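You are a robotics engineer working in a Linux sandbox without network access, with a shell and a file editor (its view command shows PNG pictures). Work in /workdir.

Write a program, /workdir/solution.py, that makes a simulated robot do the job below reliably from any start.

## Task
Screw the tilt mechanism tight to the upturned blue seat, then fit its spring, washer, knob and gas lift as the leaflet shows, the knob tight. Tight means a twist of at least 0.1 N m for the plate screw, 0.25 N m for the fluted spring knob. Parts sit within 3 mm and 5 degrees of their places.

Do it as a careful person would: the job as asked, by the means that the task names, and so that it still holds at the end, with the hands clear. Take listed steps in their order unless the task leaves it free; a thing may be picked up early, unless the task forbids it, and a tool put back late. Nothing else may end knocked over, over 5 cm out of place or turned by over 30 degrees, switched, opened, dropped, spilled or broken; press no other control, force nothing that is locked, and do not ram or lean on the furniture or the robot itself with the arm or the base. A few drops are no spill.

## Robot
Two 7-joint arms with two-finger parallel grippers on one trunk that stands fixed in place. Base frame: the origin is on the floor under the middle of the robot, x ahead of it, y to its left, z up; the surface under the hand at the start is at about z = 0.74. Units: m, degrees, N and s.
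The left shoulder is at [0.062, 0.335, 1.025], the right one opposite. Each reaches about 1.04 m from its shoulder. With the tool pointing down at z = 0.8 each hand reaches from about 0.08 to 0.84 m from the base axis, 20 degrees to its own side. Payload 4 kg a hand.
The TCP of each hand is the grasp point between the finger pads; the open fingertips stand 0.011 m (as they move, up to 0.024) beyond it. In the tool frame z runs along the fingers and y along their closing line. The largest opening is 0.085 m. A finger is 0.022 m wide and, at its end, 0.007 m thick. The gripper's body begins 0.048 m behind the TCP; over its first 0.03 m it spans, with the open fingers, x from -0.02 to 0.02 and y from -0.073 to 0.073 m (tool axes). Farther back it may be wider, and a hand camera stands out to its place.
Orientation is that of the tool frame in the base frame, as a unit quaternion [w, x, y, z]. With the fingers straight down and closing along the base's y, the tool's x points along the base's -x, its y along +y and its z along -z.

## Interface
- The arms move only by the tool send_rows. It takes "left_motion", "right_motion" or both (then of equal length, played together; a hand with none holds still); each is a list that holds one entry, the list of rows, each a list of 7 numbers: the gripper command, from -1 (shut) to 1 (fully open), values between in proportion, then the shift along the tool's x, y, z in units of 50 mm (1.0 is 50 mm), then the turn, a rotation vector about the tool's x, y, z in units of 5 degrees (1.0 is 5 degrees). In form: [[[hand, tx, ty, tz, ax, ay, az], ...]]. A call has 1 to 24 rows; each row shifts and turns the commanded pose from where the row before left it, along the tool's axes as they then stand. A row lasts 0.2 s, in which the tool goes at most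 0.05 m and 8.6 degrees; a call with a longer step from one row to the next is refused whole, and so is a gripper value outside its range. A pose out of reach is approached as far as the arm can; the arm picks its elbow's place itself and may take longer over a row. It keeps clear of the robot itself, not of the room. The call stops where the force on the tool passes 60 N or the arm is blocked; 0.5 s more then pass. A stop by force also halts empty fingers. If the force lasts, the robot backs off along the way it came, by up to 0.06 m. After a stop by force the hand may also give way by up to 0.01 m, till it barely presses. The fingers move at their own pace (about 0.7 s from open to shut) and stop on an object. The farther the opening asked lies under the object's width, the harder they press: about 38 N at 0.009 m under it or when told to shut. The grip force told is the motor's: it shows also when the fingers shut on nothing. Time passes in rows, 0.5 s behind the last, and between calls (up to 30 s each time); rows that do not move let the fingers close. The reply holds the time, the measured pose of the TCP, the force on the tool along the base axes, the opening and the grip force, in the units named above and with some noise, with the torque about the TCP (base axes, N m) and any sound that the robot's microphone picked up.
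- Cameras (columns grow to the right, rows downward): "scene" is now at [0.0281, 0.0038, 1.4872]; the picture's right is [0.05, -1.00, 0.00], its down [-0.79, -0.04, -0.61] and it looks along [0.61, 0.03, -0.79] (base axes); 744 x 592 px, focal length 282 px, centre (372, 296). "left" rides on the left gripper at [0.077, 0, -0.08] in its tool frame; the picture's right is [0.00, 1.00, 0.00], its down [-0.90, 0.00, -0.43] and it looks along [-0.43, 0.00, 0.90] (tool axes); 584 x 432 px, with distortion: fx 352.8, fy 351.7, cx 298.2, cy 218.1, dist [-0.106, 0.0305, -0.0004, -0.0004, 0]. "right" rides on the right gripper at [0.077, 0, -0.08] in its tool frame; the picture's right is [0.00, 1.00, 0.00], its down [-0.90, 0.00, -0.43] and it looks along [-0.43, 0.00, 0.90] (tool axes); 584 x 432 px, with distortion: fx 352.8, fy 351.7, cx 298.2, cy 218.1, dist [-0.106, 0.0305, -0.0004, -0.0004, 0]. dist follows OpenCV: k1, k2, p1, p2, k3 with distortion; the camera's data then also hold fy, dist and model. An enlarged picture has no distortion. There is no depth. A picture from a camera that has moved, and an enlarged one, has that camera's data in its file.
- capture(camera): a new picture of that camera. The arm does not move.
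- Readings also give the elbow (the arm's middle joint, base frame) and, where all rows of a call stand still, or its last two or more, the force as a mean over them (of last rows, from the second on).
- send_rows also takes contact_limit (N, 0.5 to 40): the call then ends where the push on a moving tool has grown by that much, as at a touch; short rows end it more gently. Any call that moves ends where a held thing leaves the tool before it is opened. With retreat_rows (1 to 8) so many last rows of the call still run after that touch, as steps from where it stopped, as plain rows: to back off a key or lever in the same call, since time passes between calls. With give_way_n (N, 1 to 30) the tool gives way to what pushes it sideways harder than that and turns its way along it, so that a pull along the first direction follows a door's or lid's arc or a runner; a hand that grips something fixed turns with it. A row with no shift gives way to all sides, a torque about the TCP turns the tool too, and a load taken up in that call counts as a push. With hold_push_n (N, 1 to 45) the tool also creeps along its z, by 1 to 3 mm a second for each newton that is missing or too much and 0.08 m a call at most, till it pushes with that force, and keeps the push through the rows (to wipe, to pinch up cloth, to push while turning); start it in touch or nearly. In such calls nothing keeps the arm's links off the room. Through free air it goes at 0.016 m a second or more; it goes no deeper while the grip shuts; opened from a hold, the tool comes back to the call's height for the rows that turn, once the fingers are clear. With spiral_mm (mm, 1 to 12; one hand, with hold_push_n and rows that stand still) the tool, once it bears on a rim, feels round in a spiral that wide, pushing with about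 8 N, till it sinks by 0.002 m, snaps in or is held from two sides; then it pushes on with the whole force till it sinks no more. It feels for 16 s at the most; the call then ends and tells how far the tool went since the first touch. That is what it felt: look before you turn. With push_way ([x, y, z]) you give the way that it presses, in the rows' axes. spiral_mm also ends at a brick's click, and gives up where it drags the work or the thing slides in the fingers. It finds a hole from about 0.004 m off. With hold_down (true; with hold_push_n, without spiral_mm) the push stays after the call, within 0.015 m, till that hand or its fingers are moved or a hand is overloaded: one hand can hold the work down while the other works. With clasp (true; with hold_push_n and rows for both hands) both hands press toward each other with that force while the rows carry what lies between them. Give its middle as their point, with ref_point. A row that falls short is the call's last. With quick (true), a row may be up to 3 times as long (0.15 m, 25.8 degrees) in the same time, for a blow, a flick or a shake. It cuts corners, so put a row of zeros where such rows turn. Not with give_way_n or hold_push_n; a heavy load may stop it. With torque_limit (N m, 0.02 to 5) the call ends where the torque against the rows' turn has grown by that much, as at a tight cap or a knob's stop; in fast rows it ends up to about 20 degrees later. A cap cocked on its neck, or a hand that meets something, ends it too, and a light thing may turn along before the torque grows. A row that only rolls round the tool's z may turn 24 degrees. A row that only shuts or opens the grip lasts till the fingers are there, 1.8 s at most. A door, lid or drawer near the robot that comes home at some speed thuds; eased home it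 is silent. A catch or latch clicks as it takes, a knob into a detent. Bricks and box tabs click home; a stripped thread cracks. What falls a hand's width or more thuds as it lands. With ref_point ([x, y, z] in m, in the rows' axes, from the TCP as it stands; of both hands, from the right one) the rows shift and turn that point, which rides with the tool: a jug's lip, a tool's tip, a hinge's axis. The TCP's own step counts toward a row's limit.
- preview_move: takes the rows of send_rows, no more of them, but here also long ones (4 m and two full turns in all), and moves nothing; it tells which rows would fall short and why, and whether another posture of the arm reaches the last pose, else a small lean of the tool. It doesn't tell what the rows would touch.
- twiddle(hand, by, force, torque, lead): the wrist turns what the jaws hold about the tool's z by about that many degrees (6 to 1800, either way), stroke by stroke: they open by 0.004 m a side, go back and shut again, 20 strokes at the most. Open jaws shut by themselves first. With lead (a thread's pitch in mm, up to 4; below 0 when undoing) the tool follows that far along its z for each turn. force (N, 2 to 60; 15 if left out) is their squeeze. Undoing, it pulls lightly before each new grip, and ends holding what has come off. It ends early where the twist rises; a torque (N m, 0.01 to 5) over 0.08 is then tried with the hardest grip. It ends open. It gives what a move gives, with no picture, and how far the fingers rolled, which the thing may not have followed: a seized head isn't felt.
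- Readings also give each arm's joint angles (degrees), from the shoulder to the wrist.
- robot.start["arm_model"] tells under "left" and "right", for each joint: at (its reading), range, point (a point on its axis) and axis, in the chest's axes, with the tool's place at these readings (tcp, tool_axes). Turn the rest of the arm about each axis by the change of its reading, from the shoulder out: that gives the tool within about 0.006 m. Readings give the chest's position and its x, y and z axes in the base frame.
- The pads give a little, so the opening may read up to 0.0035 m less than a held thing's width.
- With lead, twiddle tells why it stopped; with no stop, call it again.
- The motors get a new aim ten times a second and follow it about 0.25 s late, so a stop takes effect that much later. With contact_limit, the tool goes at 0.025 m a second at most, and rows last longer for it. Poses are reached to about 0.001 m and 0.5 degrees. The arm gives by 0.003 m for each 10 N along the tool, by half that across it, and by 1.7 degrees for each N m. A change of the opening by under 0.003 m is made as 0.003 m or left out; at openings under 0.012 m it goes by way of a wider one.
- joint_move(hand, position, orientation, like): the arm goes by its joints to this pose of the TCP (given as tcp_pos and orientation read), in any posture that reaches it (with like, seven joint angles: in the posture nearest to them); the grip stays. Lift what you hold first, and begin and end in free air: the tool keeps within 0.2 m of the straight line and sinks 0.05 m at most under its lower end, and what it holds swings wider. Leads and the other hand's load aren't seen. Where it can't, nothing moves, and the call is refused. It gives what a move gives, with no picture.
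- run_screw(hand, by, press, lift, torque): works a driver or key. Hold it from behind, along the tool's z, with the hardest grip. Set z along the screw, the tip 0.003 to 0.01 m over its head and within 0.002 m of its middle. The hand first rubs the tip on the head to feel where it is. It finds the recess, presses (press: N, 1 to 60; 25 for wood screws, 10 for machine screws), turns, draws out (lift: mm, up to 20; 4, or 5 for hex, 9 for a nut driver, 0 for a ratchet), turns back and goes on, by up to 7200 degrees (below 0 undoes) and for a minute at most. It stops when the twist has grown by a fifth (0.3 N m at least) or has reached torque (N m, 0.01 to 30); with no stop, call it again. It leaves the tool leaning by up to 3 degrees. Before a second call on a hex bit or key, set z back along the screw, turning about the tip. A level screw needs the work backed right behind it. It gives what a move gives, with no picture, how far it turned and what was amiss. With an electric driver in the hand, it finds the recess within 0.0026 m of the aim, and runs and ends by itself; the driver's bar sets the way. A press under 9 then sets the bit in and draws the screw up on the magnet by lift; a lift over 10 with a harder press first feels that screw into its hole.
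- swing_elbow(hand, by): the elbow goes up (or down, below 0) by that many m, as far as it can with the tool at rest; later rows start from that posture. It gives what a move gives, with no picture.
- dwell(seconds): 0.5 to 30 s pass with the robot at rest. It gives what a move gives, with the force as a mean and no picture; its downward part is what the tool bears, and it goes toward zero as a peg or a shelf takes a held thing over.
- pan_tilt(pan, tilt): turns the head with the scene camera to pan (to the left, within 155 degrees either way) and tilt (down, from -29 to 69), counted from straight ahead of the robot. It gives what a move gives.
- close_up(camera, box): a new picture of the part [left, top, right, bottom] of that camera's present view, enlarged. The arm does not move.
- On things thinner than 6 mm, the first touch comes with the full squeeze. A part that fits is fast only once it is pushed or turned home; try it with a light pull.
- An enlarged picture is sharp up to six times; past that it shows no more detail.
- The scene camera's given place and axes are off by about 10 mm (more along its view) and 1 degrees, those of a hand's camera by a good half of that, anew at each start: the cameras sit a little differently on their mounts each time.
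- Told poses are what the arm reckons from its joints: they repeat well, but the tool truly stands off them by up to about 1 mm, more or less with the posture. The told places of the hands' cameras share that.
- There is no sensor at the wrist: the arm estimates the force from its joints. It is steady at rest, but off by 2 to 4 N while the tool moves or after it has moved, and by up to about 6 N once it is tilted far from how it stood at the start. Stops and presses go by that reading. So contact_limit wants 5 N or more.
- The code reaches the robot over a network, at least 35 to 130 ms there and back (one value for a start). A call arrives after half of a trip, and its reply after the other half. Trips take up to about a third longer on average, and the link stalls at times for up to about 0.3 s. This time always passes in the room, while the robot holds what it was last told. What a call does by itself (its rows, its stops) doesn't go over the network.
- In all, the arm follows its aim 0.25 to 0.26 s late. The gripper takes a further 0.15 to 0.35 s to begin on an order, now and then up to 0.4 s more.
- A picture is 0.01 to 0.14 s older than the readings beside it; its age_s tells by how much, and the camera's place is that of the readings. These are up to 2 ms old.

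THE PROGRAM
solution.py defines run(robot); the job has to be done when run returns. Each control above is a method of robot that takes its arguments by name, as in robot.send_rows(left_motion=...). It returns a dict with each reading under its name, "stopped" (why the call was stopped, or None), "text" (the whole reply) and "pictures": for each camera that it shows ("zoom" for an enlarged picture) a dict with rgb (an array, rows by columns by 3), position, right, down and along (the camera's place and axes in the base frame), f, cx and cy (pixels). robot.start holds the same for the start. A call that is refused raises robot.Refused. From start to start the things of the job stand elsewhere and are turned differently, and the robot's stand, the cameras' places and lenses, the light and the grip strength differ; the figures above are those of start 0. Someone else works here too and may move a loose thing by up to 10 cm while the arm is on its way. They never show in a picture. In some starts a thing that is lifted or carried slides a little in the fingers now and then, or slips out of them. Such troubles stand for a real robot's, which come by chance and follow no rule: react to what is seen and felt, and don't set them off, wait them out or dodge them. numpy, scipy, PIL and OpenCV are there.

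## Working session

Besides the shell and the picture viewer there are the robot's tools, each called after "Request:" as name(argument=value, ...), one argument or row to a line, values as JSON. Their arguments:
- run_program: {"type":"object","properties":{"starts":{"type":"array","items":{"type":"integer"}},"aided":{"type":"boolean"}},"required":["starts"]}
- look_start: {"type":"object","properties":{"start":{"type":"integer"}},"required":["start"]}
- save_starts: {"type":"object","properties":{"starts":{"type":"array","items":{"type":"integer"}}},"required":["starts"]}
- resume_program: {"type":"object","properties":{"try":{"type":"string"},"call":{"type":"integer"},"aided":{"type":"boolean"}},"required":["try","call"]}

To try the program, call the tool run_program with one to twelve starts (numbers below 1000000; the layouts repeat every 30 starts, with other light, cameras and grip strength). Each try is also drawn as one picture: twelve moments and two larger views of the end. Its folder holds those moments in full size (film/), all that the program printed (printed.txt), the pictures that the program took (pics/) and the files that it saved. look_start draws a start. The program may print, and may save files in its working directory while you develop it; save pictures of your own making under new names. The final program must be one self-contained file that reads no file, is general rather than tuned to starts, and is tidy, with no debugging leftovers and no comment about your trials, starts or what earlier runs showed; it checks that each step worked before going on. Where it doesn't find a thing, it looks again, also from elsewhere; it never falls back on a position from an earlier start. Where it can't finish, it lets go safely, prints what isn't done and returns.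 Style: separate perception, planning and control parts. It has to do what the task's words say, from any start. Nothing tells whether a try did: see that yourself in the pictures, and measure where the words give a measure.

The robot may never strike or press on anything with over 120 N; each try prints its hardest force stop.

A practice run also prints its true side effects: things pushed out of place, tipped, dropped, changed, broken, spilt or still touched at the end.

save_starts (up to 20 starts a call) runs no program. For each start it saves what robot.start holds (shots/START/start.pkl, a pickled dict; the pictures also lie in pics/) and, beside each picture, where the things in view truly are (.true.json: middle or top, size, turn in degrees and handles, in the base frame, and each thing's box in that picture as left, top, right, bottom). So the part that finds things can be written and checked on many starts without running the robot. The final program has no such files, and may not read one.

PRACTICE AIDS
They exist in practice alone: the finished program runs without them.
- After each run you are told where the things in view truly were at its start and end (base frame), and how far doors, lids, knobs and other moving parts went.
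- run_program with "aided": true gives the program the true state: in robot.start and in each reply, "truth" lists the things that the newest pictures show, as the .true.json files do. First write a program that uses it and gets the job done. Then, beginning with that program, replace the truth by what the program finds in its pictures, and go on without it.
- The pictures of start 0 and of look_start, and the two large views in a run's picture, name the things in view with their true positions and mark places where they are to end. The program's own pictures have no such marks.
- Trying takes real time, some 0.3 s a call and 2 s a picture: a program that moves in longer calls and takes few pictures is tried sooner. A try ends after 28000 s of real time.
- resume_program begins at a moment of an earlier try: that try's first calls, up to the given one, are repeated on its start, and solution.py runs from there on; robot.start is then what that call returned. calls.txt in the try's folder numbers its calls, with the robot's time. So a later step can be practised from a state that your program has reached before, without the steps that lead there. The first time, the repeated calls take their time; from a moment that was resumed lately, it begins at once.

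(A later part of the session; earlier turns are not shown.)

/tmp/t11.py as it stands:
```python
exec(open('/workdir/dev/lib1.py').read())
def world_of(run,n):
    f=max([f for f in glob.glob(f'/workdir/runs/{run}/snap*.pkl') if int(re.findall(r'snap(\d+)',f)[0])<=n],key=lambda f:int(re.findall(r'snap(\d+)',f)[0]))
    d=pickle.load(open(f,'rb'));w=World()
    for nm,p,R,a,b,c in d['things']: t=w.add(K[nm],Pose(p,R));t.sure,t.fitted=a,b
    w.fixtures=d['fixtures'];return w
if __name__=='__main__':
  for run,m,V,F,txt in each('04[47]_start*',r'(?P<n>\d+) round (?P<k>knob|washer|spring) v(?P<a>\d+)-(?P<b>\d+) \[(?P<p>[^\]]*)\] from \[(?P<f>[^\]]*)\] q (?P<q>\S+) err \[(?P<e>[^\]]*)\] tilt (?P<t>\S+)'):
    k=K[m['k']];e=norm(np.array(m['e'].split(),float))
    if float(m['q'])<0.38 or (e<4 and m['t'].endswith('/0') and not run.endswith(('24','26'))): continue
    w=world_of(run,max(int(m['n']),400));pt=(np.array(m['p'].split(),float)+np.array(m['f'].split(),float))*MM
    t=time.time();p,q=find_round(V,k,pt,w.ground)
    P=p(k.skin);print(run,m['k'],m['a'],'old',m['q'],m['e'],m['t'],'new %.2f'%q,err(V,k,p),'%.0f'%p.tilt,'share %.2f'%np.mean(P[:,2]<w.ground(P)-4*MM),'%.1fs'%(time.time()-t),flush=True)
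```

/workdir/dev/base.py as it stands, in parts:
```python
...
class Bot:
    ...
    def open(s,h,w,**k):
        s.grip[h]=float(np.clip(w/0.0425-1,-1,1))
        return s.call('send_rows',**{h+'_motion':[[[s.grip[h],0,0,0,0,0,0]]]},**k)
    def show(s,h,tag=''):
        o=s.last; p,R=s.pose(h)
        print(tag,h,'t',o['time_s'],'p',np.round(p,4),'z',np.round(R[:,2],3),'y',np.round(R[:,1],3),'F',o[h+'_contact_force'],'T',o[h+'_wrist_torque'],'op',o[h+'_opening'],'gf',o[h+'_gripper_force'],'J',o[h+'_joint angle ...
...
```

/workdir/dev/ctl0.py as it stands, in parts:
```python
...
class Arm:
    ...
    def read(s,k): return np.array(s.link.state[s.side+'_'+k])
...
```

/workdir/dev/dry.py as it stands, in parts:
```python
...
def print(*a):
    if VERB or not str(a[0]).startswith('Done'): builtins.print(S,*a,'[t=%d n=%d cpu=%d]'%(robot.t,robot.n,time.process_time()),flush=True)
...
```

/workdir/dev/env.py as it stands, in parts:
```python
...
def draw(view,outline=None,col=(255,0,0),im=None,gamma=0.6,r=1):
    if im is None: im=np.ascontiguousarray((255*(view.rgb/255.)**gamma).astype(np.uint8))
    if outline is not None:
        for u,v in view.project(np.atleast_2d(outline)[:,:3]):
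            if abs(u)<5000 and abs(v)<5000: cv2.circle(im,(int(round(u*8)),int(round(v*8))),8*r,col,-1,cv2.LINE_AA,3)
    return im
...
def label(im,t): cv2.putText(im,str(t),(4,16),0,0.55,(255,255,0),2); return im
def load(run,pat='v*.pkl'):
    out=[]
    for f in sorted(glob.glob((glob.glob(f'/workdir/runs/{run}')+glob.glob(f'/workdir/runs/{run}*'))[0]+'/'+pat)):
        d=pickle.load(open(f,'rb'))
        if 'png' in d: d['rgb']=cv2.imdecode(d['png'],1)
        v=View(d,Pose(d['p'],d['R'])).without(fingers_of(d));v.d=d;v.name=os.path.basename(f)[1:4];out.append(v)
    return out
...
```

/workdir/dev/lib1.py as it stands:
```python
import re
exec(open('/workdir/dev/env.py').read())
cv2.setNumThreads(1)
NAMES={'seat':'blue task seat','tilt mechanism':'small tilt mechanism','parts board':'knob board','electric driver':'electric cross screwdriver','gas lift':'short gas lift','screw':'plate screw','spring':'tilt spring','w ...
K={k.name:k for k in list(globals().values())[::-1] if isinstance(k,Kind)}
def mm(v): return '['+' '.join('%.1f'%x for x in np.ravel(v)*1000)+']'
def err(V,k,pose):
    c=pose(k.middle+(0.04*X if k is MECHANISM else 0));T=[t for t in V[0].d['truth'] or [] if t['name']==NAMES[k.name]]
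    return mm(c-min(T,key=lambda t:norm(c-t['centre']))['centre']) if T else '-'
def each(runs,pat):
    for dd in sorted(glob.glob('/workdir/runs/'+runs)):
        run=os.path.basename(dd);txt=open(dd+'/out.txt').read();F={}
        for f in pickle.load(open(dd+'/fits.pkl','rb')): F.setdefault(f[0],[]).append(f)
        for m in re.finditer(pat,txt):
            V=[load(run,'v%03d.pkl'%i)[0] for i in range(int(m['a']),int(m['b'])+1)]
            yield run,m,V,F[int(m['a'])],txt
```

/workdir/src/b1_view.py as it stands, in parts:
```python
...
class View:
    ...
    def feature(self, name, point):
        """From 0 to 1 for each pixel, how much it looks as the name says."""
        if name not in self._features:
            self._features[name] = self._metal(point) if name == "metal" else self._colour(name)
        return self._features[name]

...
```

```bash
cd /workdir && cat src/c3_grips.py && cat src/c2_world.py
```

```text
# ---- Grips, and how to take a round thing from one pose to another ----

class Grip:
    """A way to hold a thing: the tool's pose in its frame, and the point that the pads pinch."""

    def __init__(self, pivot, axes, inset, width, aside=0.0, play=10.0, cost=0.0):
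        self.pivot, self.cost = np.array(pivot, float) * MM, cost
        self.width, self.opening = width * MM, min((width + play) * MM, WIDEST)
        self.pinch = np.array([aside * MM, 0, pad_rear(self.width) + PAD_LENGTH - inset * MM])
        self.tool = Pose(self.pivot - axes @ self.pinch, axes)


MECHANISM_GRIPS = [Grip([0, -15, 13], tool_axes(-90, pitch), 4.5, 58, play=18, cost=pitch / 60)
                   for pitch in (12, 19, 26)]
SOCKET_GRIPS = [Grip([0, 32.3, 46], tool_axes(yaw, pitch), 6, 39, play=18, cost=2 + abs(yaw) / 60)
                for yaw in range(-90, 91, 30) for pitch in (40, 25)]
STANDING_GRIPS = {DRIVER: Grip([0, 0, 132], tool_axes(0, 45), 16, 42, play=28),
                  GAS_LIFT: Grip([0, 0, 131], tool_axes(0, 45), 12, 49, play=30)}


def fallen_grips(kind, pitches):
    grips = [Grip([0, 0, height], tool_axes(0, pitch), inset, kind.width / MM, 0, play, cost)
             for pitch in pitches for height in (150, 135, 175)
             for inset, play, cost in ((9, 30, 0), (4, 20, 1))]
    return [grip for grip in grips if room(kind.shape, laden_cloud(grip.opening), grip.tool) > -MM]


@functools.cache
def fitting_grips(kind):
    """Grips that leave the foot free to go into a hole or over the stud."""
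    pitches = [0] + [sign * pitch for pitch in (15, 25, 30, 35, 41, 47, 53) for sign in (1, -1)]
    if kind in FALLEN.values():
        return fallen_grips(kind, (45, 54, 62))
    if kind is SCREW:
        return [Grip([0, 0, 21.6], tool_axes(0, pitch), 3.0, 11, aside, play, cost + 0.1 * bool(aside))
                for pitch in pitches if pitch >= -15
                for aside in (0, 7.5, -7.5) for play, cost in ((10, 0), (5, 0.5))]
    height, inset = {SPRING: (31, 10), WASHER: (3.5, 2.6), KNOB: (30, 11)}[kind]
    return [Grip([0, 0, height], tool_axes(0, pitch), inset, kind.width / MM, aside, 14, abs(aside) / 20)
            for pitch in pitches for aside in ((0, 7, -7) if kind is WASHER else (0,))]


@functools.cache
def loose_grips(kind):
    """Grips that serve to lay a thing down somewhere else."""
    pitches = [sign * pitch for pitch in (45, 60, 75, 90, 110, 135, 160) for sign in (1, -1)]
    if kind in FALLEN.values():
        return fallen_grips(kind, pitches)
    if kind is not SCREW:
        return [Grip(kind.middle / MM + (kind is KNOB) * 8 * UP, tool_axes(0, pitch),
                     2.6 if kind is WASHER else 8, kind.width / MM, 0, 14) for pitch in pitches]
    sideways = [Grip([0, 0, height], turn(X, skew) @ tool_axes(0, pitch), inset, width, aside, play,
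                     cost + abs(skew) / 15)
                for height, inset, width in ((21.6, 3.2, 11), (10, 2.2, 6)) for pitch in pitches
                for aside in (0, 7.5, -7.5) for play, cost in ((10, 0), (5, 0.5))
                for skew in ((0, 20, -20) if abs(pitch) in (75, 90) else (0,))]
    lengthwise = [Grip([0, 0, 12], turn(X, roll) @ tool_axes(yaw + skew, 0), 3.4, 24.5, aside, 7,
                       1.5 + abs(skew) / 15 + abs(aside) / 10)
                  for roll in (81, 100, 62) for yaw in (0, 180) for skew in (0, 16, -16)
                  for aside in (0, 6, -6, 8.5, -8.5)]
    return lengthwise + [grip for grip in sideways if room(
        kind.shape, laden_cloud(grip.opening), grip.tool) > MM and (grip.width > 0.01 or room(
            kind.shape, laden_cloud(grip.width + 3 * MM), grip.tool) > 0)]


def turned_round(pose, step=15):
    """A round thing's pose at all turns about its axis, starting with its y level."""
    side = np.cross(UP, pose.axis) if 3 < pose.tilt < 177 else np.cross(pose.axis, X)
    side = unit(side)
    axes = np.column_stack([np.cross(side, pose.axis), side, pose.axis])
    return [Pose(pose.p, axes @ turn(UP, a)) for a in range(0, 360, step)]


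def alike(thing):
    """The poses that a round thing may be taken to have; some are the same either way up."""
    poses = [thing.pose]
    if thing.kind in (SPRING, WASHER):
        poses.append(thing.pose.turned(turn(thing.pose.R[:, 0], 180), thing.middle))
    return poses


def hand_poses(reach, obstacles, grip, poses, count):
    """The best few (cost, tool pose) for a grip on a thing at any of the poses."""
    axes = np.array([pose.R for pose in poses]) @ grip.tool.R
    leans, rolls = np.degrees([np.arccos(np.clip(-axes[:, 2, 2], -1, 1)),
                               np.arcsin(np.clip(np.abs(axes[:, 2, 1]), 0, 1))])
    options = []
    for k in np.flatnonzero((leans < 63) & (rolls < 35)):
        tool = poses[k] @ grip.tool
        strain = reach.strain(tool)
        if strain < 1:
            options.append((grip.cost / 2 + (leans[k] / 45) ** 2 + (rolls[k] / 15) ** 2 + strain ** 2,
                            tool))
    cloud, found = laden_cloud(grip.opening), []
    for cost, tool in sorted(options, key=lambda option: option[0]):
        spare = room(obstacles, cloud, tool.shifted(1.2 * MM * UP))
        if spare > 0 and all(room(obstacles, cloud, tool.shifted(z * UP)) > 0 for z in (0.012, 0.035)):
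            found.append((cost + 1.5 / (1 + spare / MM), tool))
            if len(found) == count:
                break
    return found


Transfer = collections.namedtuple("Transfer", "cost side thing grip take leave rise")


def plan_transfer(reaches, world, things, grips, goals, rise, limit=np.inf):
    """The cheapest way to take one of the things to one of the goals, or None.

    rise is how far over the goal the thing has to arrive. Grips that have failed cost more.
    """
    leaves, options = {}, []
    for (side, reach), thing in itertools.product(reaches.items(), things):
        obstacles = world.obstacles(thing)
        poses = [pose for start in alike(thing) for pose in turned_round(start)]
        for grip in grips:
            takes = hand_poses(reach, obstacles, grip, poses, 4)
            if takes and (side, grip) not in leaves:
                leaves[side, grip] = hand_poses(reach, obstacles, grip, goals, 6)
            doubt = 0.4 * len(thing.failed) + 1.5 * thing.failed.count(grip)
            options += [Transfer(doubt + first + second + abs(twist(take, leave)) / 300,
                                 side, thing, grip, take, leave, rise)
                        for first, take in takes for second, leave in leaves[side, grip]]
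    attains = functools.cache(lambda side, pose, rise: reaches[side].attains(pose, rise))
    for option in sorted(options, key=lambda option: option.cost):
        if (option.cost < limit and attains(option.side, option.take, 0.035)
                and attains(option.side, option.leave, rise)):
            return option
    return None


def resting_poses(reach, world, thing, site, upright=True):
    """Poses at free spots from which an arm can easily take a thing up again."""
    kind, poses = thing.kind, []
    tilt = 90 if kind is not SCREW else np.clip(thing.pose.tilt - 55, 81, None)
    for spot in world.free_spots(thing, site):
        if kind is WASHER or upright and kind in (SPRING, KNOB) and thing.pose.tilt < 120:
            poses.append(Pose(spot))
            continue
        for yaw in (0, 35, -35) + (75, -75) * (kind in FALLEN.values()):
            pose = lying(spot, reach.toward(spot) + 180 + yaw, tilt)
            pose = pose if kind in FALLEN.values() else leaning(kind, spot, pose.axis)
            poses.append(pose.shifted((spot[2] + MM - pose(kind.skin)[:, 2].min()) * UP))
    return [pose for pose in poses if distance(world.obstacles(thing), pose(kind.skin)).min() > -MM]


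def plan_fitting(reaches, world, things, goal, rise):
    """The next move toward having one of the things at the goal (or None), and whether it is the last.

    A thing that cannot go there directly is first laid down by the parts board, where it can be
    taken better; if that has not helped, at a place from which the goal is known to be in reach.
    """
    kind = things[0].kind

    def to_goal(choice):
        return plan_transfer(reaches, world, choice, fitting_grips(kind),
                             [goal] if kind is FALLEN_DRIVER else turned_round(goal), rise)

    def to_rest(thing, poses):
        return plan_transfer(reaches, world, [thing], loose_grips(kind) + fitting_grips(kind),
                             [turned for pose in poses for turned in turned_round(pose)],
                             0.012) if poses else None

    direct = to_goal(things)
    if direct and direct.cost < 4.5 + direct.thing.moves:
        return direct, True
    for thing, site in itertools.product([thing for thing in things if thing.moves], SPARE_ROOM):
        onward = to_goal([Thing(kind, pose) for reach in reaches.values()
                          for pose in resting_poses(reach, world, thing, site)])
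        plan = onward and onward.cost < 3.5 + thing.moves and to_rest(thing, [onward.thing.pose])
        if plan:
            return plan, False
    for site, upright in ((PARTS_BOARD, True), (PARTS_BOARD, False), (SEAT, True), (SEAT, False)):
        plans = [to_rest(thing, resting_poses(reaches["right"], world, thing, site, upright))
                 for thing in things if thing.moves <= min(other.moves for other in things) + 1]
        if any(plans):
            return min(filter(None, plans), key=lambda plan: plan.cost + plan.thing.moves), False
        if direct:
            break
    return direct, True


def plan_turn(reach, obstacles, grip, poses, rise, wishes=()):
    """The easiest tool pose for a grip on a thing at any of the poses that meets most wishes."""
    best = None
    for _, tool in hand_poses(reach, obstacles, grip, poses, 14):
        if reach.attains(tool, rise):
            met = [bool(wish(tool)) for wish in wishes]
            if all(met):
                return tool
            if best is None or met > best[0]:
                best = met, tool
    if best is None:
        raise Failure("the place is out of reach")
    return best[1]


def plan_carry(reaches, obstacles, grips, start, goal):
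    """The arm and the grip that are best for bringing the mechanism from one pose to another."""
    for side, reach in reaches.items():
        for grip in sorted(grips, key=lambda grip: grip.cost + reach.strain(goal @ grip.tool)):
            take, leave, cloud = start @ grip.tool, goal @ grip.tool, laden_cloud(grip.opening)
            free = grip in MECHANISM_GRIPS or all(
                room(obstacles, cloud, take.shifted(z * UP)) > 0 for z in (0, 0.02, 0.05))
            if free and reach.attains(take, 0.09) and reach.attains(leave, 0.03):
                return side, grip
    raise Failure("the tilt mechanism is out of reach")


def plan_stroke(reaches, obstacles, knob):
    """The arm, the grip and the tool poses of a long clockwise stroke round the knob's axis."""
    for pitch, span in ((0, 150), (-12, 120), (-20, 120), (12, 90), (-28, 90), (20, 60), (-36, 60)):
        grip = Grip([0, 0, 30], tool_axes(0, pitch), 11, 53, play=15)
        strokes = [(side, [Pose(knob, turn(UP, first - a)) @ grip.tool for a in range(0, span + 1, 30)])
                   for side in reaches for first in range(0, 360, 20)]
        strokes.sort(key=lambda stroke: max(map(reaches[stroke[0]].strain, stroke[1])))
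        for side, poses in strokes:
            if (max(map(reaches[side].strain, poses)) < 0.9
                    and all(room(obstacles, laden_cloud(grip.opening), pose) > 0 for pose in poses)
                    and reaches[side].postures_for([poses[0].shifted(0.04 * UP), *poses])):
                return side, grip, poses
    raise Failure("the knob is out of reach")


class World:
    """The things that have been found, and what stands round them."""

    def __init__(self):
        self.things = []
        self.fixtures = {"table": block(250, 1400, -1200, 1200, 0, TABLE / MM)}

    def add(self, kind, pose):
        self.things.append(Thing(kind, pose))
        return self.things[-1]

    def surround(self, thing):
        self.fixtures[thing.kind.name] = moved(SURROUNDINGS[thing.kind], thing.pose)

    def all(self, kind):
        return [thing for thing in self.things if thing.kind is kind]

    def obstacles(self, *ignored):
        return joined(*self.fixtures.values(), *(t.shape for t in self.things if t not in ignored))

    def screens(self, decoys=True):
        """What is known and might be mistaken for a small part."""
        parts = [moved(DECOYS, thing.pose) for thing in self.all(MECHANISM) if decoys]
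        parts += [thing.shape for thing in self.things if (thing.sure or thing.fitted)
                  and (thing.kind in LOOSE_PARTS or decoys and thing.kind in HOLDERS)]
        return grown(joined(*parts), 1.5 * MM if decoys else 0.5 * MM)

    def shift_work(self, change):
        """Moves the seat and all that is fitted to it."""
        for thing in self.things:
            if thing.fitted:
                thing.pose = change @ thing.pose

    def ground(self, points):
        """The height of whatever a small thing would rest on."""
        firm = (SEAT, MECHANISM, PARTS_BOARD)
        return height_at(self.obstacles(*(t for t in self.things if t.kind not in firm)), points)

    def free_spots(self, thing, site, count=3):
        """Level places on or round the seat or the parts board with nothing near, the roomiest first."""
        site, (middle, half_x, half_y) = self.all(site)[0].pose, SPARE_ROOM[site]
        spots = site(grid(np.array(middle), half_x, half_y, 0.015).reshape(-1, 3))
        spots[:, 2] = self.ground(spots)
        rim = spots[:, None] + np.array(circle(min(thing.kind.radius, 0.035) + 0.02, 0, 12))
        spots = spots[np.ptp(self.ground(rim), axis=1) < MM]
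        space = sum(np.minimum(distance(self.obstacles(thing), spots + height * UP), height)
                    for height in (0.03, 0.06, 0.1))
        chosen = []
        for spot in spots[np.argsort(0.05 * norm(spots - site.p) - space)]:
            if len(chosen) < count and all(norm(spot - other) > 0.05 for other in chosen):
                chosen.append(spot)
        return chosen


@functools.cache
def hand_cloud(opening):
    """Points on the hand in the tool frame, each with the gap that it should keep."""
    pads, links = finger_shapes(opening)
    parts = [(pads, 4, 0.0), (links, 8, 2.0), (HAND_BODY[1:2], 25, 10.0),
             (np.delete(HAND_BODY, 1, 0), 14, 6.0)]
    return np.vstack([np.insert(skin(shape, spacing * MM), 3, gap * MM, 1)
                      for shape, spacing, gap in parts])


def laden_cloud(opening, kind=None, held=None):
    """The hand's points together with those of what it holds."""
    cloud = hand_cloud(round(opening, 3))
    return cloud if kind is None else np.vstack([cloud, np.insert(held(kind.skin), 3, 0, 1)])


def room(obstacles, cloud, pose):
    """The gap that a cloud has to spare at the pose, up to 30 mm."""
    points = pose(cloud[:, :3])
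    extent = np.einsum("nij,nj->ni", np.abs(obstacles[:, 3:12].reshape(-1, 3, 3)),
                       obstacles[:, 12:15]) + 0.04
    near = ((obstacles[:, :3] + extent > points.min(0))
            & (obstacles[:, :3] - extent < points.max(0))).all(1)
    return min(float((distance(obstacles[near], points) - cloud[:, 3]).min()), 0.03)


def in_sight(camera, points):
    """Whether the points lie well within a hand camera's picture."""
    local = camera.inverse()(points)
    return (np.abs(local[:, :2]) < local[:, 2:] * [0.68, 0.5]).all()


def between(poses, spacing, degrees):
    """Poses along straight moves through the given ones, those included."""
    yield poses[0]
    for a, b in zip(poses, poses[1:]):
        count = int((np.array(a.gap(b)) / (spacing, degrees)).max()) + 1
        yield from (a.toward(b, (k + 1) / count) for k in range(count))


def twist(a, b):
    """The turn about the vertical that brings the axes of a nearest to those of b."""
    change = b.R @ a.R.T
    return bearing([change[0, 0] + change[1, 1], change[1, 0] - change[0, 1]])


def straightened(tool):
    """The same tool pose with the fingers straight down."""
    return Pose(tool.p, tool_axes(twist(Pose(R=tool_axes(0, 0)), tool), 0))


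def sweep(points, a, b, degrees):
    """Poses along the points that go from a's axes to b's by that turn about the vertical."""
    lengths = np.r_[0, np.cumsum(norm(np.diff(points, axis=0)) + 1e-6)]
    corners = lengths / lengths[-1]
    shares = np.unique(np.r_[corners, np.linspace(0, 1, int(abs(degrees) / 40) + 2)].round(4))
    unturned = Pose(b.p, turn(UP, -degrees) @ b.R)
    return [Pose([np.interp(share, corners, coordinate) for coordinate in np.transpose(points)],
                 turn(UP, share * degrees) @ a.toward(unturned, share).R) for share in shares]


def routes(obstacles, cloud, start, goal):
    """Ways from start to goal that rise, cross as low as is clear and come down."""
    short = twist(start, goal)
    turns = [short] + [short - 360 * np.sign(short)] * int(abs(short) > 60)
    near = norm(start.p - goal.p) < 0.07 and abs(short) < 20
    heights = min(start.p[2], goal.p[2]) + np.arange(0, 0.45, 0.02)
    for degrees, clearance in itertools.product(turns, [0.004] if near else [0.022, 0.009]):
        for z, back in itertools.product(heights, (None, 0.0, 0.035)):
            points = [level(pose.p, max(pose.p[2], z)) for pose in (start, goal)]
            if back is not None:
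                x = min(start.p[0], goal.p[0]) - back
                points[1:1] = [np.array([x, *point[1:]]) for point in points]
            crossing = sweep(points, start, goal, degrees)
            if all(room(obstacles, cloud, pose) >= clearance for pose in between(crossing, 0.02, 8)):
                yield crossing + [goal]
                break


class Reach:
    """What one arm can do."""

    ENOUGH = 7.0

    def __init__(self, kinematics):
        self.kinematics = kinematics

    def strain(self, pose):
        """Nought where the arm reaches easily, 1 at the ends of its range."""
        stretch = self.kinematics.stretch(pose)
        return max((stretch - 0.62) / 0.1, (0.36 - stretch) / 0.1, 0.0)

    def follows(self, posture, poses):
        return self.kinematics.follow(posture, poses)[1][0] > self.ENOUGH

    def postures_for(self, poses, near=None):
        """Unlike postures at the first pose from which the arm can go through all, best first."""
        if max(self.strain(pose) for pose in poses) > 1:
            return []
        postures = self.kinematics.postures(poses[0])
        postures = postures[self.kinematics.comfort(postures) > self.ENOUGH]
        if len(postures) == 0:
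            return []
        comfort = self.kinematics.follow(postures, poses)[1]
        change = 0 if near is None else np.degrees(np.abs(postures - near).max(1))
        wrist_flipped = postures[:, 5] < 0
        chosen = []
        for k in np.argsort(change / 40 + 12 * wrist_flipped - np.minimum(comfort, 25)):
            if comfort[k] > self.ENOUGH and all(np.abs(postures[k] - q).max() > 1 for q in chosen):
                chosen.append(postures[k])
        return chosen[:4]

    def attains(self, pose, rise):
        """Whether the arm can come from high up to over the pose, and down to it."""
        return bool(self.postures_for([self.transit(pose), pose.shifted(rise * UP), pose]))

    def toward(self, point):
        return bearing(point - self.kinematics.shoulder)

    def transit(self, pose, height=1.11):
        """The same axes high over everything, where the arm may change its posture."""
        wrist = self.kinematics.shoulder + 0.42 * heading(self.toward(pose.p))
        return Pose(level(wrist + self.kinematics.hand_length * pose.axis, height), pose.R)

    def halts(self, start, goal):
        """Tool poses, each with its posture, in small steps from one posture to another."""
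        count = int(np.degrees(np.abs(goal - start).max()) / 28) + 1
        postures = np.linspace(start, goal, count + 1)[1:]
        return list(zip(map(Pose, *self.kinematics.forward(postures)[:2]), postures))

    def glimpses(self, obstacles, cloud, mount, carried, points, tool):
        """Two tool poses near the given one from which the points are seen past what is carried."""
        away = -unit(level(tool.R @ mount.p, 0))
        options = itertools.product((0, 0.015, 0.03, 0.045, 0.06, -0.02, -0.04, -0.06),
                                    (0, 0.015, 0.03, 0.05),
                                    ((20, -20), (12, -12), (35, 5), (-35, -5), (32, -32),
                                     (46, -46), (75, 42), (-75, -42)))
        for back, up, sides in sorted(options, key=lambda o: abs(o[0]) + 1.2 * o[1]
                                      + MM * norm(np.subtract(o[2], (20, -20)))):
            poses = [tool.shifted(back * away + up * UP + side * MM * tool.R[:, 1]) for side in sides]
            if all(in_sight(pose @ mount, points) and self.strain(pose) < 1
                   and room(obstacles, cloud, pose) > 0.003
                   and not hidden(joined(obstacles, moved(carried, pose)), points, pose(mount.p)).any()
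                   for pose in poses):
                return poses
        return []

    def stands(self, obstacles, screens, cloud, mount, point, size, least, offsets, pitches):
        """Tool poses from which the camera sees the point, at offsets (sideways, back) in m."""
        options = itertools.product(enumerate(pitches), (0, 30, -30, 60, -60, 100, -100, 180),
                                    (0.0, 0.03, 0.06, 0.1))
        for (_, pitch), yaw, more in sorted(
                options, key=lambda o: o[0][0] * 0.6 + abs(o[1]) / 50 + o[2] / 0.035):
            yaw += self.toward(point) + 180 * (pitches[0] < 0)
            axes = tool_axes(yaw, pitch)
            middle = Pose(point - axes @ mount(UP * (least + more)), axes)
            poses = [middle.shifted(side * axes[:, 1] + back * heading(yaw)) for side, back in offsets]
            eyes = [(pose @ mount).p for pose in poses]
            if (max(self.strain(pose) for pose in poses) < 1
                    and all(room(obstacles, cloud, pose) > 0.012 for pose in between(poses, 0.03, 9))
                    and not any(hidden(screens, point[None] + size * unit(eye - point), eye)[0]
                                for eye in eyes)
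                    and self.postures_for(poses)):
                return poses
        raise Failure("there is no place to look from")
```

```bash
cd /workdir && cat > /tmp/t20.py <<'E'
__name__='x';exec(open('/tmp/t11.py').read())
run='048_start55'
txt=open(f'/workdir/runs/{run}/out.txt').read()
for m in re.finditer(r'(?P<n>\d+) round (?P<k>screw) v(?P<a>\d+)-(?P<b>\d+) .*',txt): print(m[0][:150])
E
python3 /tmp/t20.py | head -70; cat src/b3_models.py | sed -n 1,215p
```

```text
462 round screw v48-50 [598.3 -334.5 742.9] from [-3.0 10.6 2.1] q 0.50 err [-0.7 0.5 -1.1] tilt 81/81
462 round screw v48-50 [598.2 -334.5 742.9] from [0.0 0.0 -0.1] q 0.50 err [-0.8 0.5 -1.1] tilt 81/81
470 round screw v51-53 [569.4 -149.3 753.1] from [7.9 8.5 0.4] q 0.00 err [68.4 2.7 -7.9] tilt 176/15
470 round screw v51-53 [563.3 -155.3 755.5] from [6.1 5.9 -2.5] q 0.00 err [62.3 -3.3 -5.5] tilt 98/15
478 round screw v54-56 [560.8 -272.4 761.6] from [-7.5 2.6 -8.1] q 0.00 err [12.8 -53.4 8.6] tilt 124/81
478 round screw v54-56 [567.9 -270.7 760.8] from [-7.1 -1.7 0.8] q 0.00 err [19.9 -51.7 7.8] tilt 123/81
486 round screw v57-59 [572.3 -296.4 764.3] from [-7.0 -3.5 -10.8] q 0.00 err [-26.7 38.6 20.3] tilt 111/81
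486 round screw v57-59 [569.4 -288.1 761.9] from [2.9 -8.3 2.4] q 0.00 err [-29.6 46.9 17.9] tilt 102/81
495 round screw v60-62 [545.2 -287.6 746.1] from [8.1 -6.2 7.4] q 0.00 err [26.2 39.4 2.1] tilt 35/81
495 round screw v60-62 [540.0 -285.6 736.0] from [5.2 -2.1 10.1] q 0.00 err [21.0 41.4 -8.0] tilt 114/81
504 round screw v63-65 [518.5 -326.2 743.8] from [4.7 2.4 1.2] q 0.47 err [-0.5 0.8 -0.2] tilt 81/81
512 round screw v66-68 [547.5 -218.3 751.3] from [5.7 5.5 2.2] q 0.29 err [-0.5 0.7 -1.7] tilt 83/81
520 round screw v69-71 [563.3 -167.3 761.5] from [-4.1 -3.5 -8.0] q 0.00 err [15.3 51.7 8.5] tilt 86/81
520 round screw v69-71 [561.0 -159.8 760.0] from [2.3 -7.5 1.4] q 0.00 err [60.0 -7.8 -1.0] tilt 99/15
528 round screw v72-74 [501.6 -197.1 749.0] from [0.7 -0.7 13.7] q 0.00 err [0.6 -45.1 -12.0] tilt 177/15
528 round screw v72-74 [501.7 -197.2 748.9] from [-0.2 0.1 0.1] q 0.00 err [0.7 -45.2 -12.1] tilt 178/15
542 round screw v79-81 [501.9 -153.0 762.6] from [1.3 6.1 0.1] q 0.23 err [0.9 -1.0 1.6] tilt 27/15
542 round screw v79-81 [502.2 -152.9 761.6] from [-0.3 -0.1 1.0] q 0.25 err [1.2 -0.9 0.6] tilt 26/15
930 round screw v151-153 [501.5 -153.6 748.3] from [1.5 -0.9 14.9] q 0.00 err [-38.5 3.4 -4.7] tilt 177/81
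930 round screw v151-153 [501.4 -153.9 748.2] from [0.1 0.2 0.2] q 0.00 err [-38.6 3.1 -4.8] tilt 178/81
952 round screw v158-160 [502.0 -197.6 748.7] from [-2.0 1.1 14.0] q 0.00 err [-46.0 21.4 -4.3] tilt 179/81
952 round screw v158-160 [501.7 -197.5 756.4] from [0.3 -0.1 -7.7] q 0.10 err [-46.3 21.5 3.4] tilt 1/81
994 round screw v181-183 [404.9 -228.4 756.1] from [8.1 -3.1 -11.1] q 0.00 err [-143.1 -9.4 3.1] tilt 74/81
994 round screw v181-183 [396.3 -228.0 750.7] from [8.6 -0.4 5.5] q 0.00 err [-151.7 -9.0 -2.3] tilt 175/81
1003 round screw v184-186 [421.6 -133.3 734.0] from [-8.6 -0.2 11.0] q 0.00 err [-118.4 23.7 -19.0] tilt 122/81
1003 round screw v184-186 [416.9 -130.4 722.3] from [4.7 -2.9 11.7] q 0.00 err [-123.1 26.6 -30.7] tilt 110/81
1012 round screw v187-189 [502.1 -285.7 760.8] from [-2.1 0.2 1.9] q 0.01 err [-16.9 41.3 16.8] tilt 4/81
1020 round screw v190-192 [501.1 -240.7 760.6] from [-1.1 -0.8 2.1] q 0.01 err [-46.9 -21.7 7.6] tilt 4/81
1028 round screw v193-195 [564.7 -187.3 746.4] from [-8.7 -5.2 7.1] q 0.00 err [16.7 31.7 -6.6] tilt 69/81
1028 round screw v193-195 [570.9 -188.2 747.3] from [-6.2 1.0 -0.9] q 0.00 err [22.9 30.8 -5.7] tilt 72/81
1040 round screw v196-198 [665.3 96.4 818.4] from [7.6 -5.8 9.3] q 0.00 err [125.3 253.4 65.4] tilt 92/81
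1040 round screw v196-198 [664.7 97.9 809.4] from [0.6 -1.5 8.9] q 0.00 err [124.7 254.9 56.4] tilt 94/81
1049 round screw v199-201 [501.6 -153.4 748.5] from [-1.6 1.9 14.2] q 0.00 err [-38.4 3.6 -4.5] tilt 179/81
1049 round screw v199-201 [501.7 -153.7 748.7] from [-0.1 0.3 -0.2] q 0.00 err [-38.3 3.3 -4.3] tilt 178/81
1057 round screw v202-204 [428.4 -193.8 738.4] from [5.5 -4.6 6.6] q 0.00 err [-111.6 -36.8 -14.6] tilt 32/81
1057 round screw v202-204 [419.7 -200.7 739.8] from [8.8 6.9 -1.5] q 0.00 err [-120.3 -43.7 -13.2] tilt 115/81
1065 round screw v205-207 [608.9 -70.7 811.8] from [1.1 8.3 -12.4] q 0.00 err [68.9 86.3 58.8] tilt 113/81
1065 round screw v205-207 [602.5 -78.4 823.3] from [6.4 7.7 -11.5] q 0.00 err [62.5 78.6 70.3] tilt 71/81
1073 round screw v208-210 [424.1 -309.3 747.2] from [9.9 -6.2 -2.2] q 0.00 err [-94.9 17.7 3.2] tilt 44/81
1073 round screw v208-210 [416.7 -309.9 752.2] from [7.4 0.6 -5.0] q 0.00 err [-102.3 17.1 8.2] tilt 76/81
1083 round screw v211-213 [426.0 -229.9 758.2] from [8.0 -4.6 -13.2] q 0.00 err [-122.0 -10.9 5.2] tilt 17/81
1083 round screw v211-213 [427.3 -226.1 769.4] from [-1.3 -3.8 -11.2] q 0.00 err [-120.7 -7.1 16.4] tilt 76/81
1095 round screw v214-216 [425.7 -90.5 749.6] from [8.2 2.0 -4.6] q 0.00 err [-114.3 66.5 -3.4] tilt 62/81
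1095 round screw v214-216 [416.5 -93.8 746.5] from [9.2 3.3 3.1] q 0.00 err [-123.5 63.2 -6.5] tilt 31/81
1104 round screw v217-219 [425.9 -346.7 749.6] from [8.1 -4.8 -4.6] q 0.00 err [-93.1 -19.7 5.6] tilt 64/81
1104 round screw v217-219 [418.6 -340.3 752.0] from [7.3 -6.4 -2.4] q 0.00 err [-100.4 -13.3 8.0] tilt 33/81
1112 round screw v220-222 [426.3 -364.4 737.0] from [7.6 -8.1 8.0] q 0.00 err [-92.7 -37.4 -7.0] tilt 66/81
1112 round screw v220-222 [421.2 -356.1 749.0] from [5.2 -8.3 -11.9] q 0.00 err [-97.8 -29.1 5.0] tilt 13/81
1121 round screw v223-225 [494.6 -49.7 787.0] from [8.4 8.2 12.4] q 0.00 err [-45.4 107.3 34.0] tilt 82/81
1121 round screw v223-225 [486.9 -47.8 782.5] from [7.7 -1.8 4.5] q 0.00 err [-53.1 109.2 29.5] tilt 103/81
1162 round screw v229-231 [594.2 -343.3 756.0] from [4.9 9.0 -10.5] q 0.00 err [-0.8 6.7 12.0] tilt 65/82
1162 round screw v229-231 [594.2 -349.1 743.6] from [0.0 5.8 12.3] q 0.44 err [-0.8 0.9 -0.4] tilt 81/82
1240 round screw v239-241 [532.1 -378.3 743.9] from [-0.3 -0.1 1.6] q 0.47 err [-0.9 0.7 -0.1] tilt 81/81
1318 round screw v249-251 [652.4 -363.4 743.3] from [0.1 -0.6 2.2] q 0.48 err [-0.6 0.6 -0.7] tilt 81/81
1386 round screw v262-264 [588.3 -258.2 743.9] from [-7.8 2.3 9.6] q 0.00 err [48.3 -101.2 -9.1] tilt 81/81
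1386 round screw v262-264 [586.2 -266.9 748.5] from [2.0 8.6 -4.6] q 0.00 err [46.2 -109.9 -4.5] tilt 174/81
1444 round screw v293-295 [539.4 -157.0 751.7] from [3.1 2.0 1.8] q 0.13 err [-0.6 0.0 -1.3] tilt 57/81
1461 round screw v300-302 [768.3 -259.4 934.7] from [0.1 2.4 8.3] q 0.02 err [228.3 -102.4 181.7] tilt 4/81
1461 round screw v300-302 [766.9 -258.7 937.4] from [1.4 -0.7 -2.7] q 0.01 err [226.9 -101.7 184.4] tilt 13/81
1472 round screw v303-305 [763.0 -278.7 826.5] from [-9.5 -8.3 -11.5] q 0.00 err [223.0 -121.7 73.5] tilt 70/81
1472 round screw v303-305 [770.6 -273.8 818.5] from [-7.6 -4.9 8.0] q 0.00 err [230.6 -116.8 65.5] tilt 68/81
1496 round screw v314-316 [418.6 -84.5 741.9] from [9.9 3.5 3.1] q 0.00 err [-121.4 72.5 -11.1] tilt 65/81
1496 round screw v314-316 [425.1 -86.1 726.2] from [-6.5 1.6 15.7] q 0.00 err [-114.9 70.9 -26.8] tilt 173/81
1564 round screw v349-351 [503.2 216.2 788.3] from [9.3 5.8 11.1] q 0.00 err [-193.8 24.2 -6.7] tilt 71/0
1564 round screw v349-351 [500.3 217.1 778.2] from [2.9 -0.9 10.1] q 0.00 err [-196.7 25.1 -16.8] tilt 86/0
1622 round screw v380-382 [748.4 385.7 794.2] from [-5.9 -8.7 -0.2] q 0.00 err [51.4 193.7 -0.8] tilt 87/0
1622 round screw v380-382 [740.7 382.9 798.8] from [7.7 2.8 -4.5] q 0.00 err [43.7 190.9 3.8] tilt 30/0
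1635 round screw v383-385 [434.7 -248.4 749.7] from [8.8 -7.5 -4.7] q 0.00 err [-105.3 -91.4 -3.3] tilt 53/81
1635 round screw v383-385 [429.8 -241.2 738.7] from [4.9 -7.2 11.1] q 0.00 err [-110.2 -84.2 -14.3] tilt 70/81
1646 round screw v386-388 [605.5 -535.3 737.4] from [-7.0 7.3 7.6] q 0.00 err [65.5 -378.3 -15.6] tilt 96/81


# ---- The kinds of things. Each has its frame's origin at its foot and z pointing up. ----

class Kind:
    """What is known of a kind of thing: its shape, its edges and its colours.

    details(eye) gives edges beyond those of the solids, all of which count unless edged says
    which; marks lists (points, feature, weight) for a rough search by colour. A round thing may
    lean at any of the tilts, and lies on a flat at one of the rests; mask names a feature that
    gives its silhouette.
    """

    def __init__(self, name, shape, spacing, marks=(), details=None, edged=None, width=0.0,
                 tilts=(0,), rests=(0,), mask=None):
        self.name, self.shape, self.spacing, self.width = name, shape, spacing * MM, width * MM
        self.tilts, self.rests, self.mask = tilts, rests, mask
        self.marks = [(np.array(points) * MM, feature, weight) for points, feature, weight in marks]
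        self.details, self.edged = details, shape if edged is None else edged
        self.skin = skin(shape, 2 * self.spacing)
        low, high = self.skin.min(0), self.skin.max(0)
        self.length, self.middle = high[2], level([0, 0], (low[2] + high[2]) / 2)
        self.radius = norm(self.skin - self.middle).max()

    def outline(self, eye):
        """The edges that are seen from an eye placed in the thing's own frame."""
        parts = [solid_edges(solid, eye, self.spacing) for solid in self.edged]
        parts += [self.details(eye)] if self.details else []
        outline = np.vstack(parts)
        return outline[~hidden(self.shape, outline[:, :3], eye)]


def circle(radius, z, count=8):
    return [radius * heading(a) + z * UP for a in np.arange(count) * 360 / count]


def lattice(xs, ys, zs):
    return list(itertools.product(xs, ys, zs))


def face_rings(*rings, count=16):
    """Details that are circles about the axis, given as (radius, height) in mm."""
    return lambda eye: np.vstack([ring(z * MM * UP, radius * MM, count) for radius, z in rings])


PLATE_THICKNESS, KNOB_PITCH = 0.003, 0.00125
HOLES = np.array([[50, 87.5, 0], [72, -87.5, 0], [-50, 87.5, 0], [-72, -87.5, 0]]) * MM
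PLATE_HALF = np.array([[61.5, 101.7], [63.5, 72.5], [39.5, 42.2], [39.5, -32.5],
                       [84.6, -72.2], [84.6, -101.7]]) * MM
RACK_HOLES = np.array(lattice([-75], (-66, -22, 22, 66), [9])) * MM
SOCKET_TOP, STUD_TOP = np.array([0, 32.3, 56]) * MM, np.array([0, -53.6, 98]) * MM


def hole_edges(eye, centre=np.zeros(3), count=10):
    """What is seen of a hole in the plate: all of its top and the far half of its foot."""
    return np.vstack([ring(centre + 2.7 * MM * UP, 0.004, 2 * count),
                      ring(centre + 0.3 * MM * UP, 0.004, count, 0, bearing(eye - centre) + 100, 160)])


def all_hole_edges(eye, count=10):
    return np.vstack([hole_edges(eye, hole, count) for hole in HOLES])


def stud_edges(eye):
    return np.vstack([flanks(STUD_TOP, 0.004, 0.048, STUD_TOP[2] - 0.002, eye, 10),
                      ring(STUD_TOP, 0.003, 8, 0, bearing(eye - STUD_TOP) + 100, 160)])


def plate_edges(eye, count=10, spacing=0.006):
    parts = [all_hole_edges(eye, count)]
    corners = np.vstack([PLATE_HALF, PLATE_HALF[::-1] * [-1, 1]])
    for a, b in zip(corners, np.roll(corners, -1, 0)):
        facing = np.dot([a[1] - b[1], b[0] - a[0]], eye[:2] - a) > 0
        z = 0 if facing else PLATE_THICKNESS
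        parts.append(line(level(a, z), level(b, z), int(norm(b - a) / spacing) + 1))
    return np.vstack(parts)


def mechanism_edges(eye):
    return np.vstack([plate_edges(eye, 4), stud_edges(eye),
                      ring(SOCKET_TOP, 0.0195, 12), ring(SOCKET_TOP, 0.0165, 12)])


def corner_edges(eye, hole, empty=True):
    """The plate's edges near a hole, and the hole itself if it is empty."""
    plate = plate_edges(eye, 0, 0.006 if empty else 0.002)
    return np.vstack([hole_edges(eye, hole, 10 * empty), plate[norm(plate[:, :3] - hole) < 0.026]])


def socket_edges(eye):
    return np.vstack([ring(SOCKET_TOP, 0.0195, 24), ring(SOCKET_TOP, 0.0165, 24),
                      flanks(SOCKET_TOP, 0.0195, 0.034, 0.054, eye, 6)])


def head_edges(eye):
    """The bright top of an upright screw, seen steeply."""
    return ring(0.0228 * UP, 0.0054, 32, -1)


def bore_edges(centre=np.zeros(3), count=16):
    return ring(centre - 0.65 * MM * UP, 0.0034, count, 1)


def insert_edges(eye):
    return np.vstack([part for hole in HOLES for part in (ring(hole, 0.0068, 16), bore_edges(hole))])


def bit_edges(eye, count=8):
    return flanks(np.zeros(3), 0.9 * MM, 0.3 * MM, 6.5 * MM, eye, count, 2.9 * MM)


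def rack_edges(eye):
    return np.vstack([ring(hole, 3.15 * MM, 6, 1) for hole in RACK_HOLES])


NOTHING = joined()

SEAT = Kind(
    "seat", block(-174, 174, -192, 192, -55, -0.3, 100), 20,
    [(lattice((-120, 0, 120), (-140, -50, 50, 140), [0]), "grey", 1.0),
     (lattice([-172], (-100, -50, 0, 50), [-25]), "blue", 0.3),
     (lattice((-200, 200), (-90, 0, 90), [-30]) + lattice((-90, 0, 90), (-215, 215), [-30]),
      "grey", -0.6)],
    insert_edges, NOTHING)
MECHANISM = Kind(
    "tilt mechanism",
    joined(block(-63, 63, 70, 101.5, 0, 2.7), block(-39, 39, -72, 72, 0, 2.7),
           block(-84, 84, -101.5, -70, 0, 2.7), block(-26, 26, -71, 67, 0, 28, 5),
           drum(19.3, 20, 55.8, 0, 32.3), drum(11.4, 20, 36, 0, -53.6),
           drum(3.8, 20, 97.8, 0, -53.6), block(26, 125, 32, 42, 10, 34),
           block(118, 166, 21, 53, 18, 38)), 6,
    [(lattice((-50, 0, 50), [88], [3]) + lattice((-70, -30, 30, 70), [-85], [3])
      + lattice((-25, 25), (-40, 0, 40), [15]) + [[142, 37, 32]], "black", 1.0),
     (lattice((-65, 65), (-15, 15), [0]) + lattice((-40, 40), (-113, 113), [0])
      + [[-100, -85, 0], [100, -85, 0], [-80, 88, 0], [80, 88, 0]], "black", -1.0)],
    mechanism_edges, NOTHING, width=58)
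DECOYS = joined(MECHANISM.shape[[4, 5, 6]], *(drum(4, 0, 3, *hole[:2] / MM) for hole in HOLES))
PARTS_BOARD = Kind(
    "parts board",
    joined(block(-100, 100, -100, 100, -9, -0.5), block(-89.5, -60.5, -88, 88, -5, 8.7, 2),
           drum(10.5, -5, 8, -10, 60), drum(9, -5, 9, -10, -60), drum(3, -5, 18, -10, -60)), 10,
    [(lattice((-88, -45, 25, 88), (-88, -30, 30, 88), [0]), "brown", 1.0),
     (lattice((-115, 115), (-60, 0, 60), [-9]) + lattice((-60, 0, 60), (-115, 115), [-9]),
      "brown", -1.0)],
    rack_edges, block(-100, 100, -100, 100, -9, -0.5))
DRIVER = Kind(
    "electric driver",
    joined(block(-21, 21, -21, 21, 114, 220, 7), drum(0.5, 0, 8), drum(3, 7, 23), drum(3.2, 22, 95),
           drum(14, 97, 120), block(-27, 17, -4, 4, 97, 107)), 5,
    [(lattice((-20, 20), (-12, 12), (130, 165, 205)), "blue", 1.0),
     (lattice([-26], [0], (99, 105)), "red", 0.7), (lattice([0], (-32, 32), (95, 110)), "red", -0.3),
     (lattice([-35], (-40, -10, 20), (15, 50)), "brown", 0.6),
     (lattice([-35], [70], (15, 40)), "brown", -0.3)],
    bit_edges, width=42)
GAS_LIFT = Kind(
    "gas lift", joined(drum(12.4, 1, 30), drum(13.7, 6, 110), drum(24.5, 106, 245)), 6,
    [(circle(12, 115, 4) + circle(12, 175, 4) + circle(12, 235, 4), "black", 1.0),
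     (circle(55, 130) + circle(55, 210) + circle(20, 290, 4) + circle(20, 45, 4), "black", -1.0)],
    width=50)
SCREW = Kind(
    "screw", joined(drum(2.1, 0, 3), drum(2.85, 1, 21), drum(5.45, 20, 22.9), drum(3.6, 21, 24)), 1.3,
    [(circle(3, 12, 4), "metal", 1.0), (circle(19, 12), "metal", -0.6)],
    width=11, tilts=(0, 17, 35, 52, 67, 82, 97, 112, 180), rests=(81.3, 180), mask="metal")
SPRING = Kind(
    "spring", joined(drum(14.6, 0, 41.5), drum(17, 2.3, 39.2)), 4,
    [(circle(12, 21), "metal", 0.8), (circle(9, 21), "white", -0.5),
     (circle(36, 21), "metal", -0.8), (circle(36, 21), "white", 0.3)],
    face_rings((12, 0), (12, 41.5)), width=35, tilts=(0, 18, 36, 54, 72, 90), rests=(0, 90))
WASHER = Kind(
    "washer", drum(20.1, 0, 6.5), 3.5,
    [(circle(13, 6), "white", 1.0), (circle(27, 6), "white", -1.0)],
    face_rings((4.3, 0), (4.3, 6.5), count=12), width=40, tilts=(0, 14, 28, 45, 65))
KNOB = Kind(
    "knob", joined(drum(18.5, 0, 20), drum(25.8, 14.5, 44.3)), 4,
    [(circle(14, 28) + [[0, 0, 28]], "black", 1.0), (circle(42, 28), "black", -1.0)],
    face_rings((11.2, 44.4)), width=54, tilts=range(0, 181, 18), rests=(0, 180))
# The tall things once they have fallen over; their marks are counted from the middle of the body.
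BODY = 0.17 * UP
FALLEN_DRIVER, FALLEN_LIFT = (Kind(
    kind.name, kind.shape[:5], 5,
    [(lattice([0], (-10, 10), (-40, -13, 13, 40)), colour, 1.0),
     (lattice([0], (-42, 42), (-40, 0, 40)) + lattice([0], (-16, 16), (-88, 88)), colour, -1.0)],
    width=width, rests=rolls) for kind, colour, width, rolls in (
        (DRIVER, "blue", 42, (0, 45)), (GAS_LIFT, "black", 49, (0,))))
FALLEN = {DRIVER: FALLEN_DRIVER, GAS_LIFT: FALLEN_LIFT}

# How many there are of each small part, and how deep the tall things stand in their holders.
LOOSE_PARTS = {SCREW: 4, SPRING: 1, WASHER: 1, KNOB: 1}
HOLDERS = {DRIVER: 0.064, GAS_LIFT: 0.040}
# What stands round the things that are looked for, each in that thing's frame.
SURROUNDINGS = {
    SEAT: joined(block(210, 420, -220, 220, -55, 215), block(240, 500, -600, 600, -55, 70)),
    MECHANISM: block(-95, 235, -115, 115, -9, -0.5),
    GAS_LIFT: drum(26, 0, 40),
    DRIVER: joined(block(-37, 37, -140, 54, -6, 64), drum(18, 64, 192, 0, -86))}
# Where a small thing may be laid down: the middle and the half sizes of a patch in each frame.
SPARE_ROOM = {SEAT: ((-0.115, 0, 0), 0, 0.06), PARTS_BOARD: ((0.015, -0.07, 0), 0.075, 0.15)}


class Thing:
    """One thing of a kind, where it was last seen; home is where a tall one stands in its holder."""

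    def __init__(self, kind, pose):
        self.kind, self.pose, self.home = kind, pose, pose
        self.sure = self.fitted = False
        self.lost_at = None
        self.failed, self.moves = [], 0

    @property
    def shape(self):
        return moved(self.kind.shape, self.pose)

    @property
    def middle(self):
        return self.pose(self.kind.middle)Traceback (most recent call last):
  File "/tmp/t20.py", line 4, in <module>
    for m in re.finditer(r'(?P<n>\d+) round (?P<k>screw) v(?P<a>\d+)-(?P<b>\d+) .*',txt): print(m[0][:150])
                                                                                          ~~~~~^^^^^^^^^^^^
BrokenPipeError: [Errno 32] Broken pipe
```

```bash
cd /workdir && python3 /tmp/t20.py | awk '{split($0,a,"err \\["); split(a[2],b,"\\]"); split(b[1],e," "); if (e[1]*e[1]+e[2]*e[2]<100) print}' ; cat > /tmp/t21.py <<'E'
__name__='x';exec(open('/tmp/t11.py').read())
ims=[]
for a in (293,780,66):
    V=[load('048_start55','v%03d.pkl'%i)[0] for i in range(a,a+3)]
    pt=np.array([.54,-.157,.753]) if a>100 else np.array([.548,-.219,.753])
    ims+=[label(draw(v,gamma=0.8),v.name) for v in V]+[np.uint8(255*np.dstack([np.clip(v.feature('metal',pt),0,1)]*3)) for v in V]
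show(ims,6,330)
E
python3 /tmp/t21.py
```

```text
462 round screw v48-50 [598.3 -334.5 742.9] from [-3.0 10.6 2.1] q 0.50 err [-0.7 0.5 -1.1] tilt 81/81
462 round screw v48-50 [598.2 -334.5 742.9] from [0.0 0.0 -0.1] q 0.50 err [-0.8 0.5 -1.1] tilt 81/81
504 round screw v63-65 [518.5 -326.2 743.8] from [4.7 2.4 1.2] q 0.47 err [-0.5 0.8 -0.2] tilt 81/81
512 round screw v66-68 [547.5 -218.3 751.3] from [5.7 5.5 2.2] q 0.29 err [-0.5 0.7 -1.7] tilt 83/81
542 round screw v79-81 [501.9 -153.0 762.6] from [1.3 6.1 0.1] q 0.23 err [0.9 -1.0 1.6] tilt 27/15
542 round screw v79-81 [502.2 -152.9 761.6] from [-0.3 -0.1 1.0] q 0.25 err [1.2 -0.9 0.6] tilt 26/15
1162 round screw v229-231 [594.2 -343.3 756.0] from [4.9 9.0 -10.5] q 0.00 err [-0.8 6.7 12.0] tilt 65/82
1162 round screw v229-231 [594.2 -349.1 743.6] from [0.0 5.8 12.3] q 0.44 err [-0.8 0.9 -0.4] tilt 81/82
1240 round screw v239-241 [532.1 -378.3 743.9] from [-0.3 -0.1 1.6] q 0.47 err [-0.9 0.7 -0.1] tilt 81/81
1318 round screw v249-251 [652.4 -363.4 743.3] from [0.1 -0.6 2.2] q 0.48 err [-0.6 0.6 -0.7] tilt 81/81
1444 round screw v293-295 [539.4 -157.0 751.7] from [3.1 2.0 1.8] q 0.13 err [-0.6 0.0 -1.3] tilt 57/81
2927 round screw v780-782 [539.5 -156.6 751.1] from [6.0 6.6 2.4] q 0.31 err [-0.5 0.4 -1.9] tilt 59/81
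2927 round screw v780-782 [538.8 -157.2 751.8] from [0.7 0.6 -0.7] q 0.18 err [-1.2 -0.2 -1.2] tilt 81/81
2948 round screw v785-787 [538.9 -156.6 751.3] from [0.6 0.1 2.7] q 0.17 err [-1.1 0.4 -1.7] tilt 67/81
3100 round screw v846-848 [539.1 -156.9 749.7] from [6.4 6.4 3.8] q 0.16 err [-0.9 0.1 -3.3] tilt 69/81
3100 round screw v846-848 [539.1 -156.9 749.6] from [0.0 -0.0 0.0] q 0.16 err [-0.9 0.1 -3.4] tilt 68/81
```

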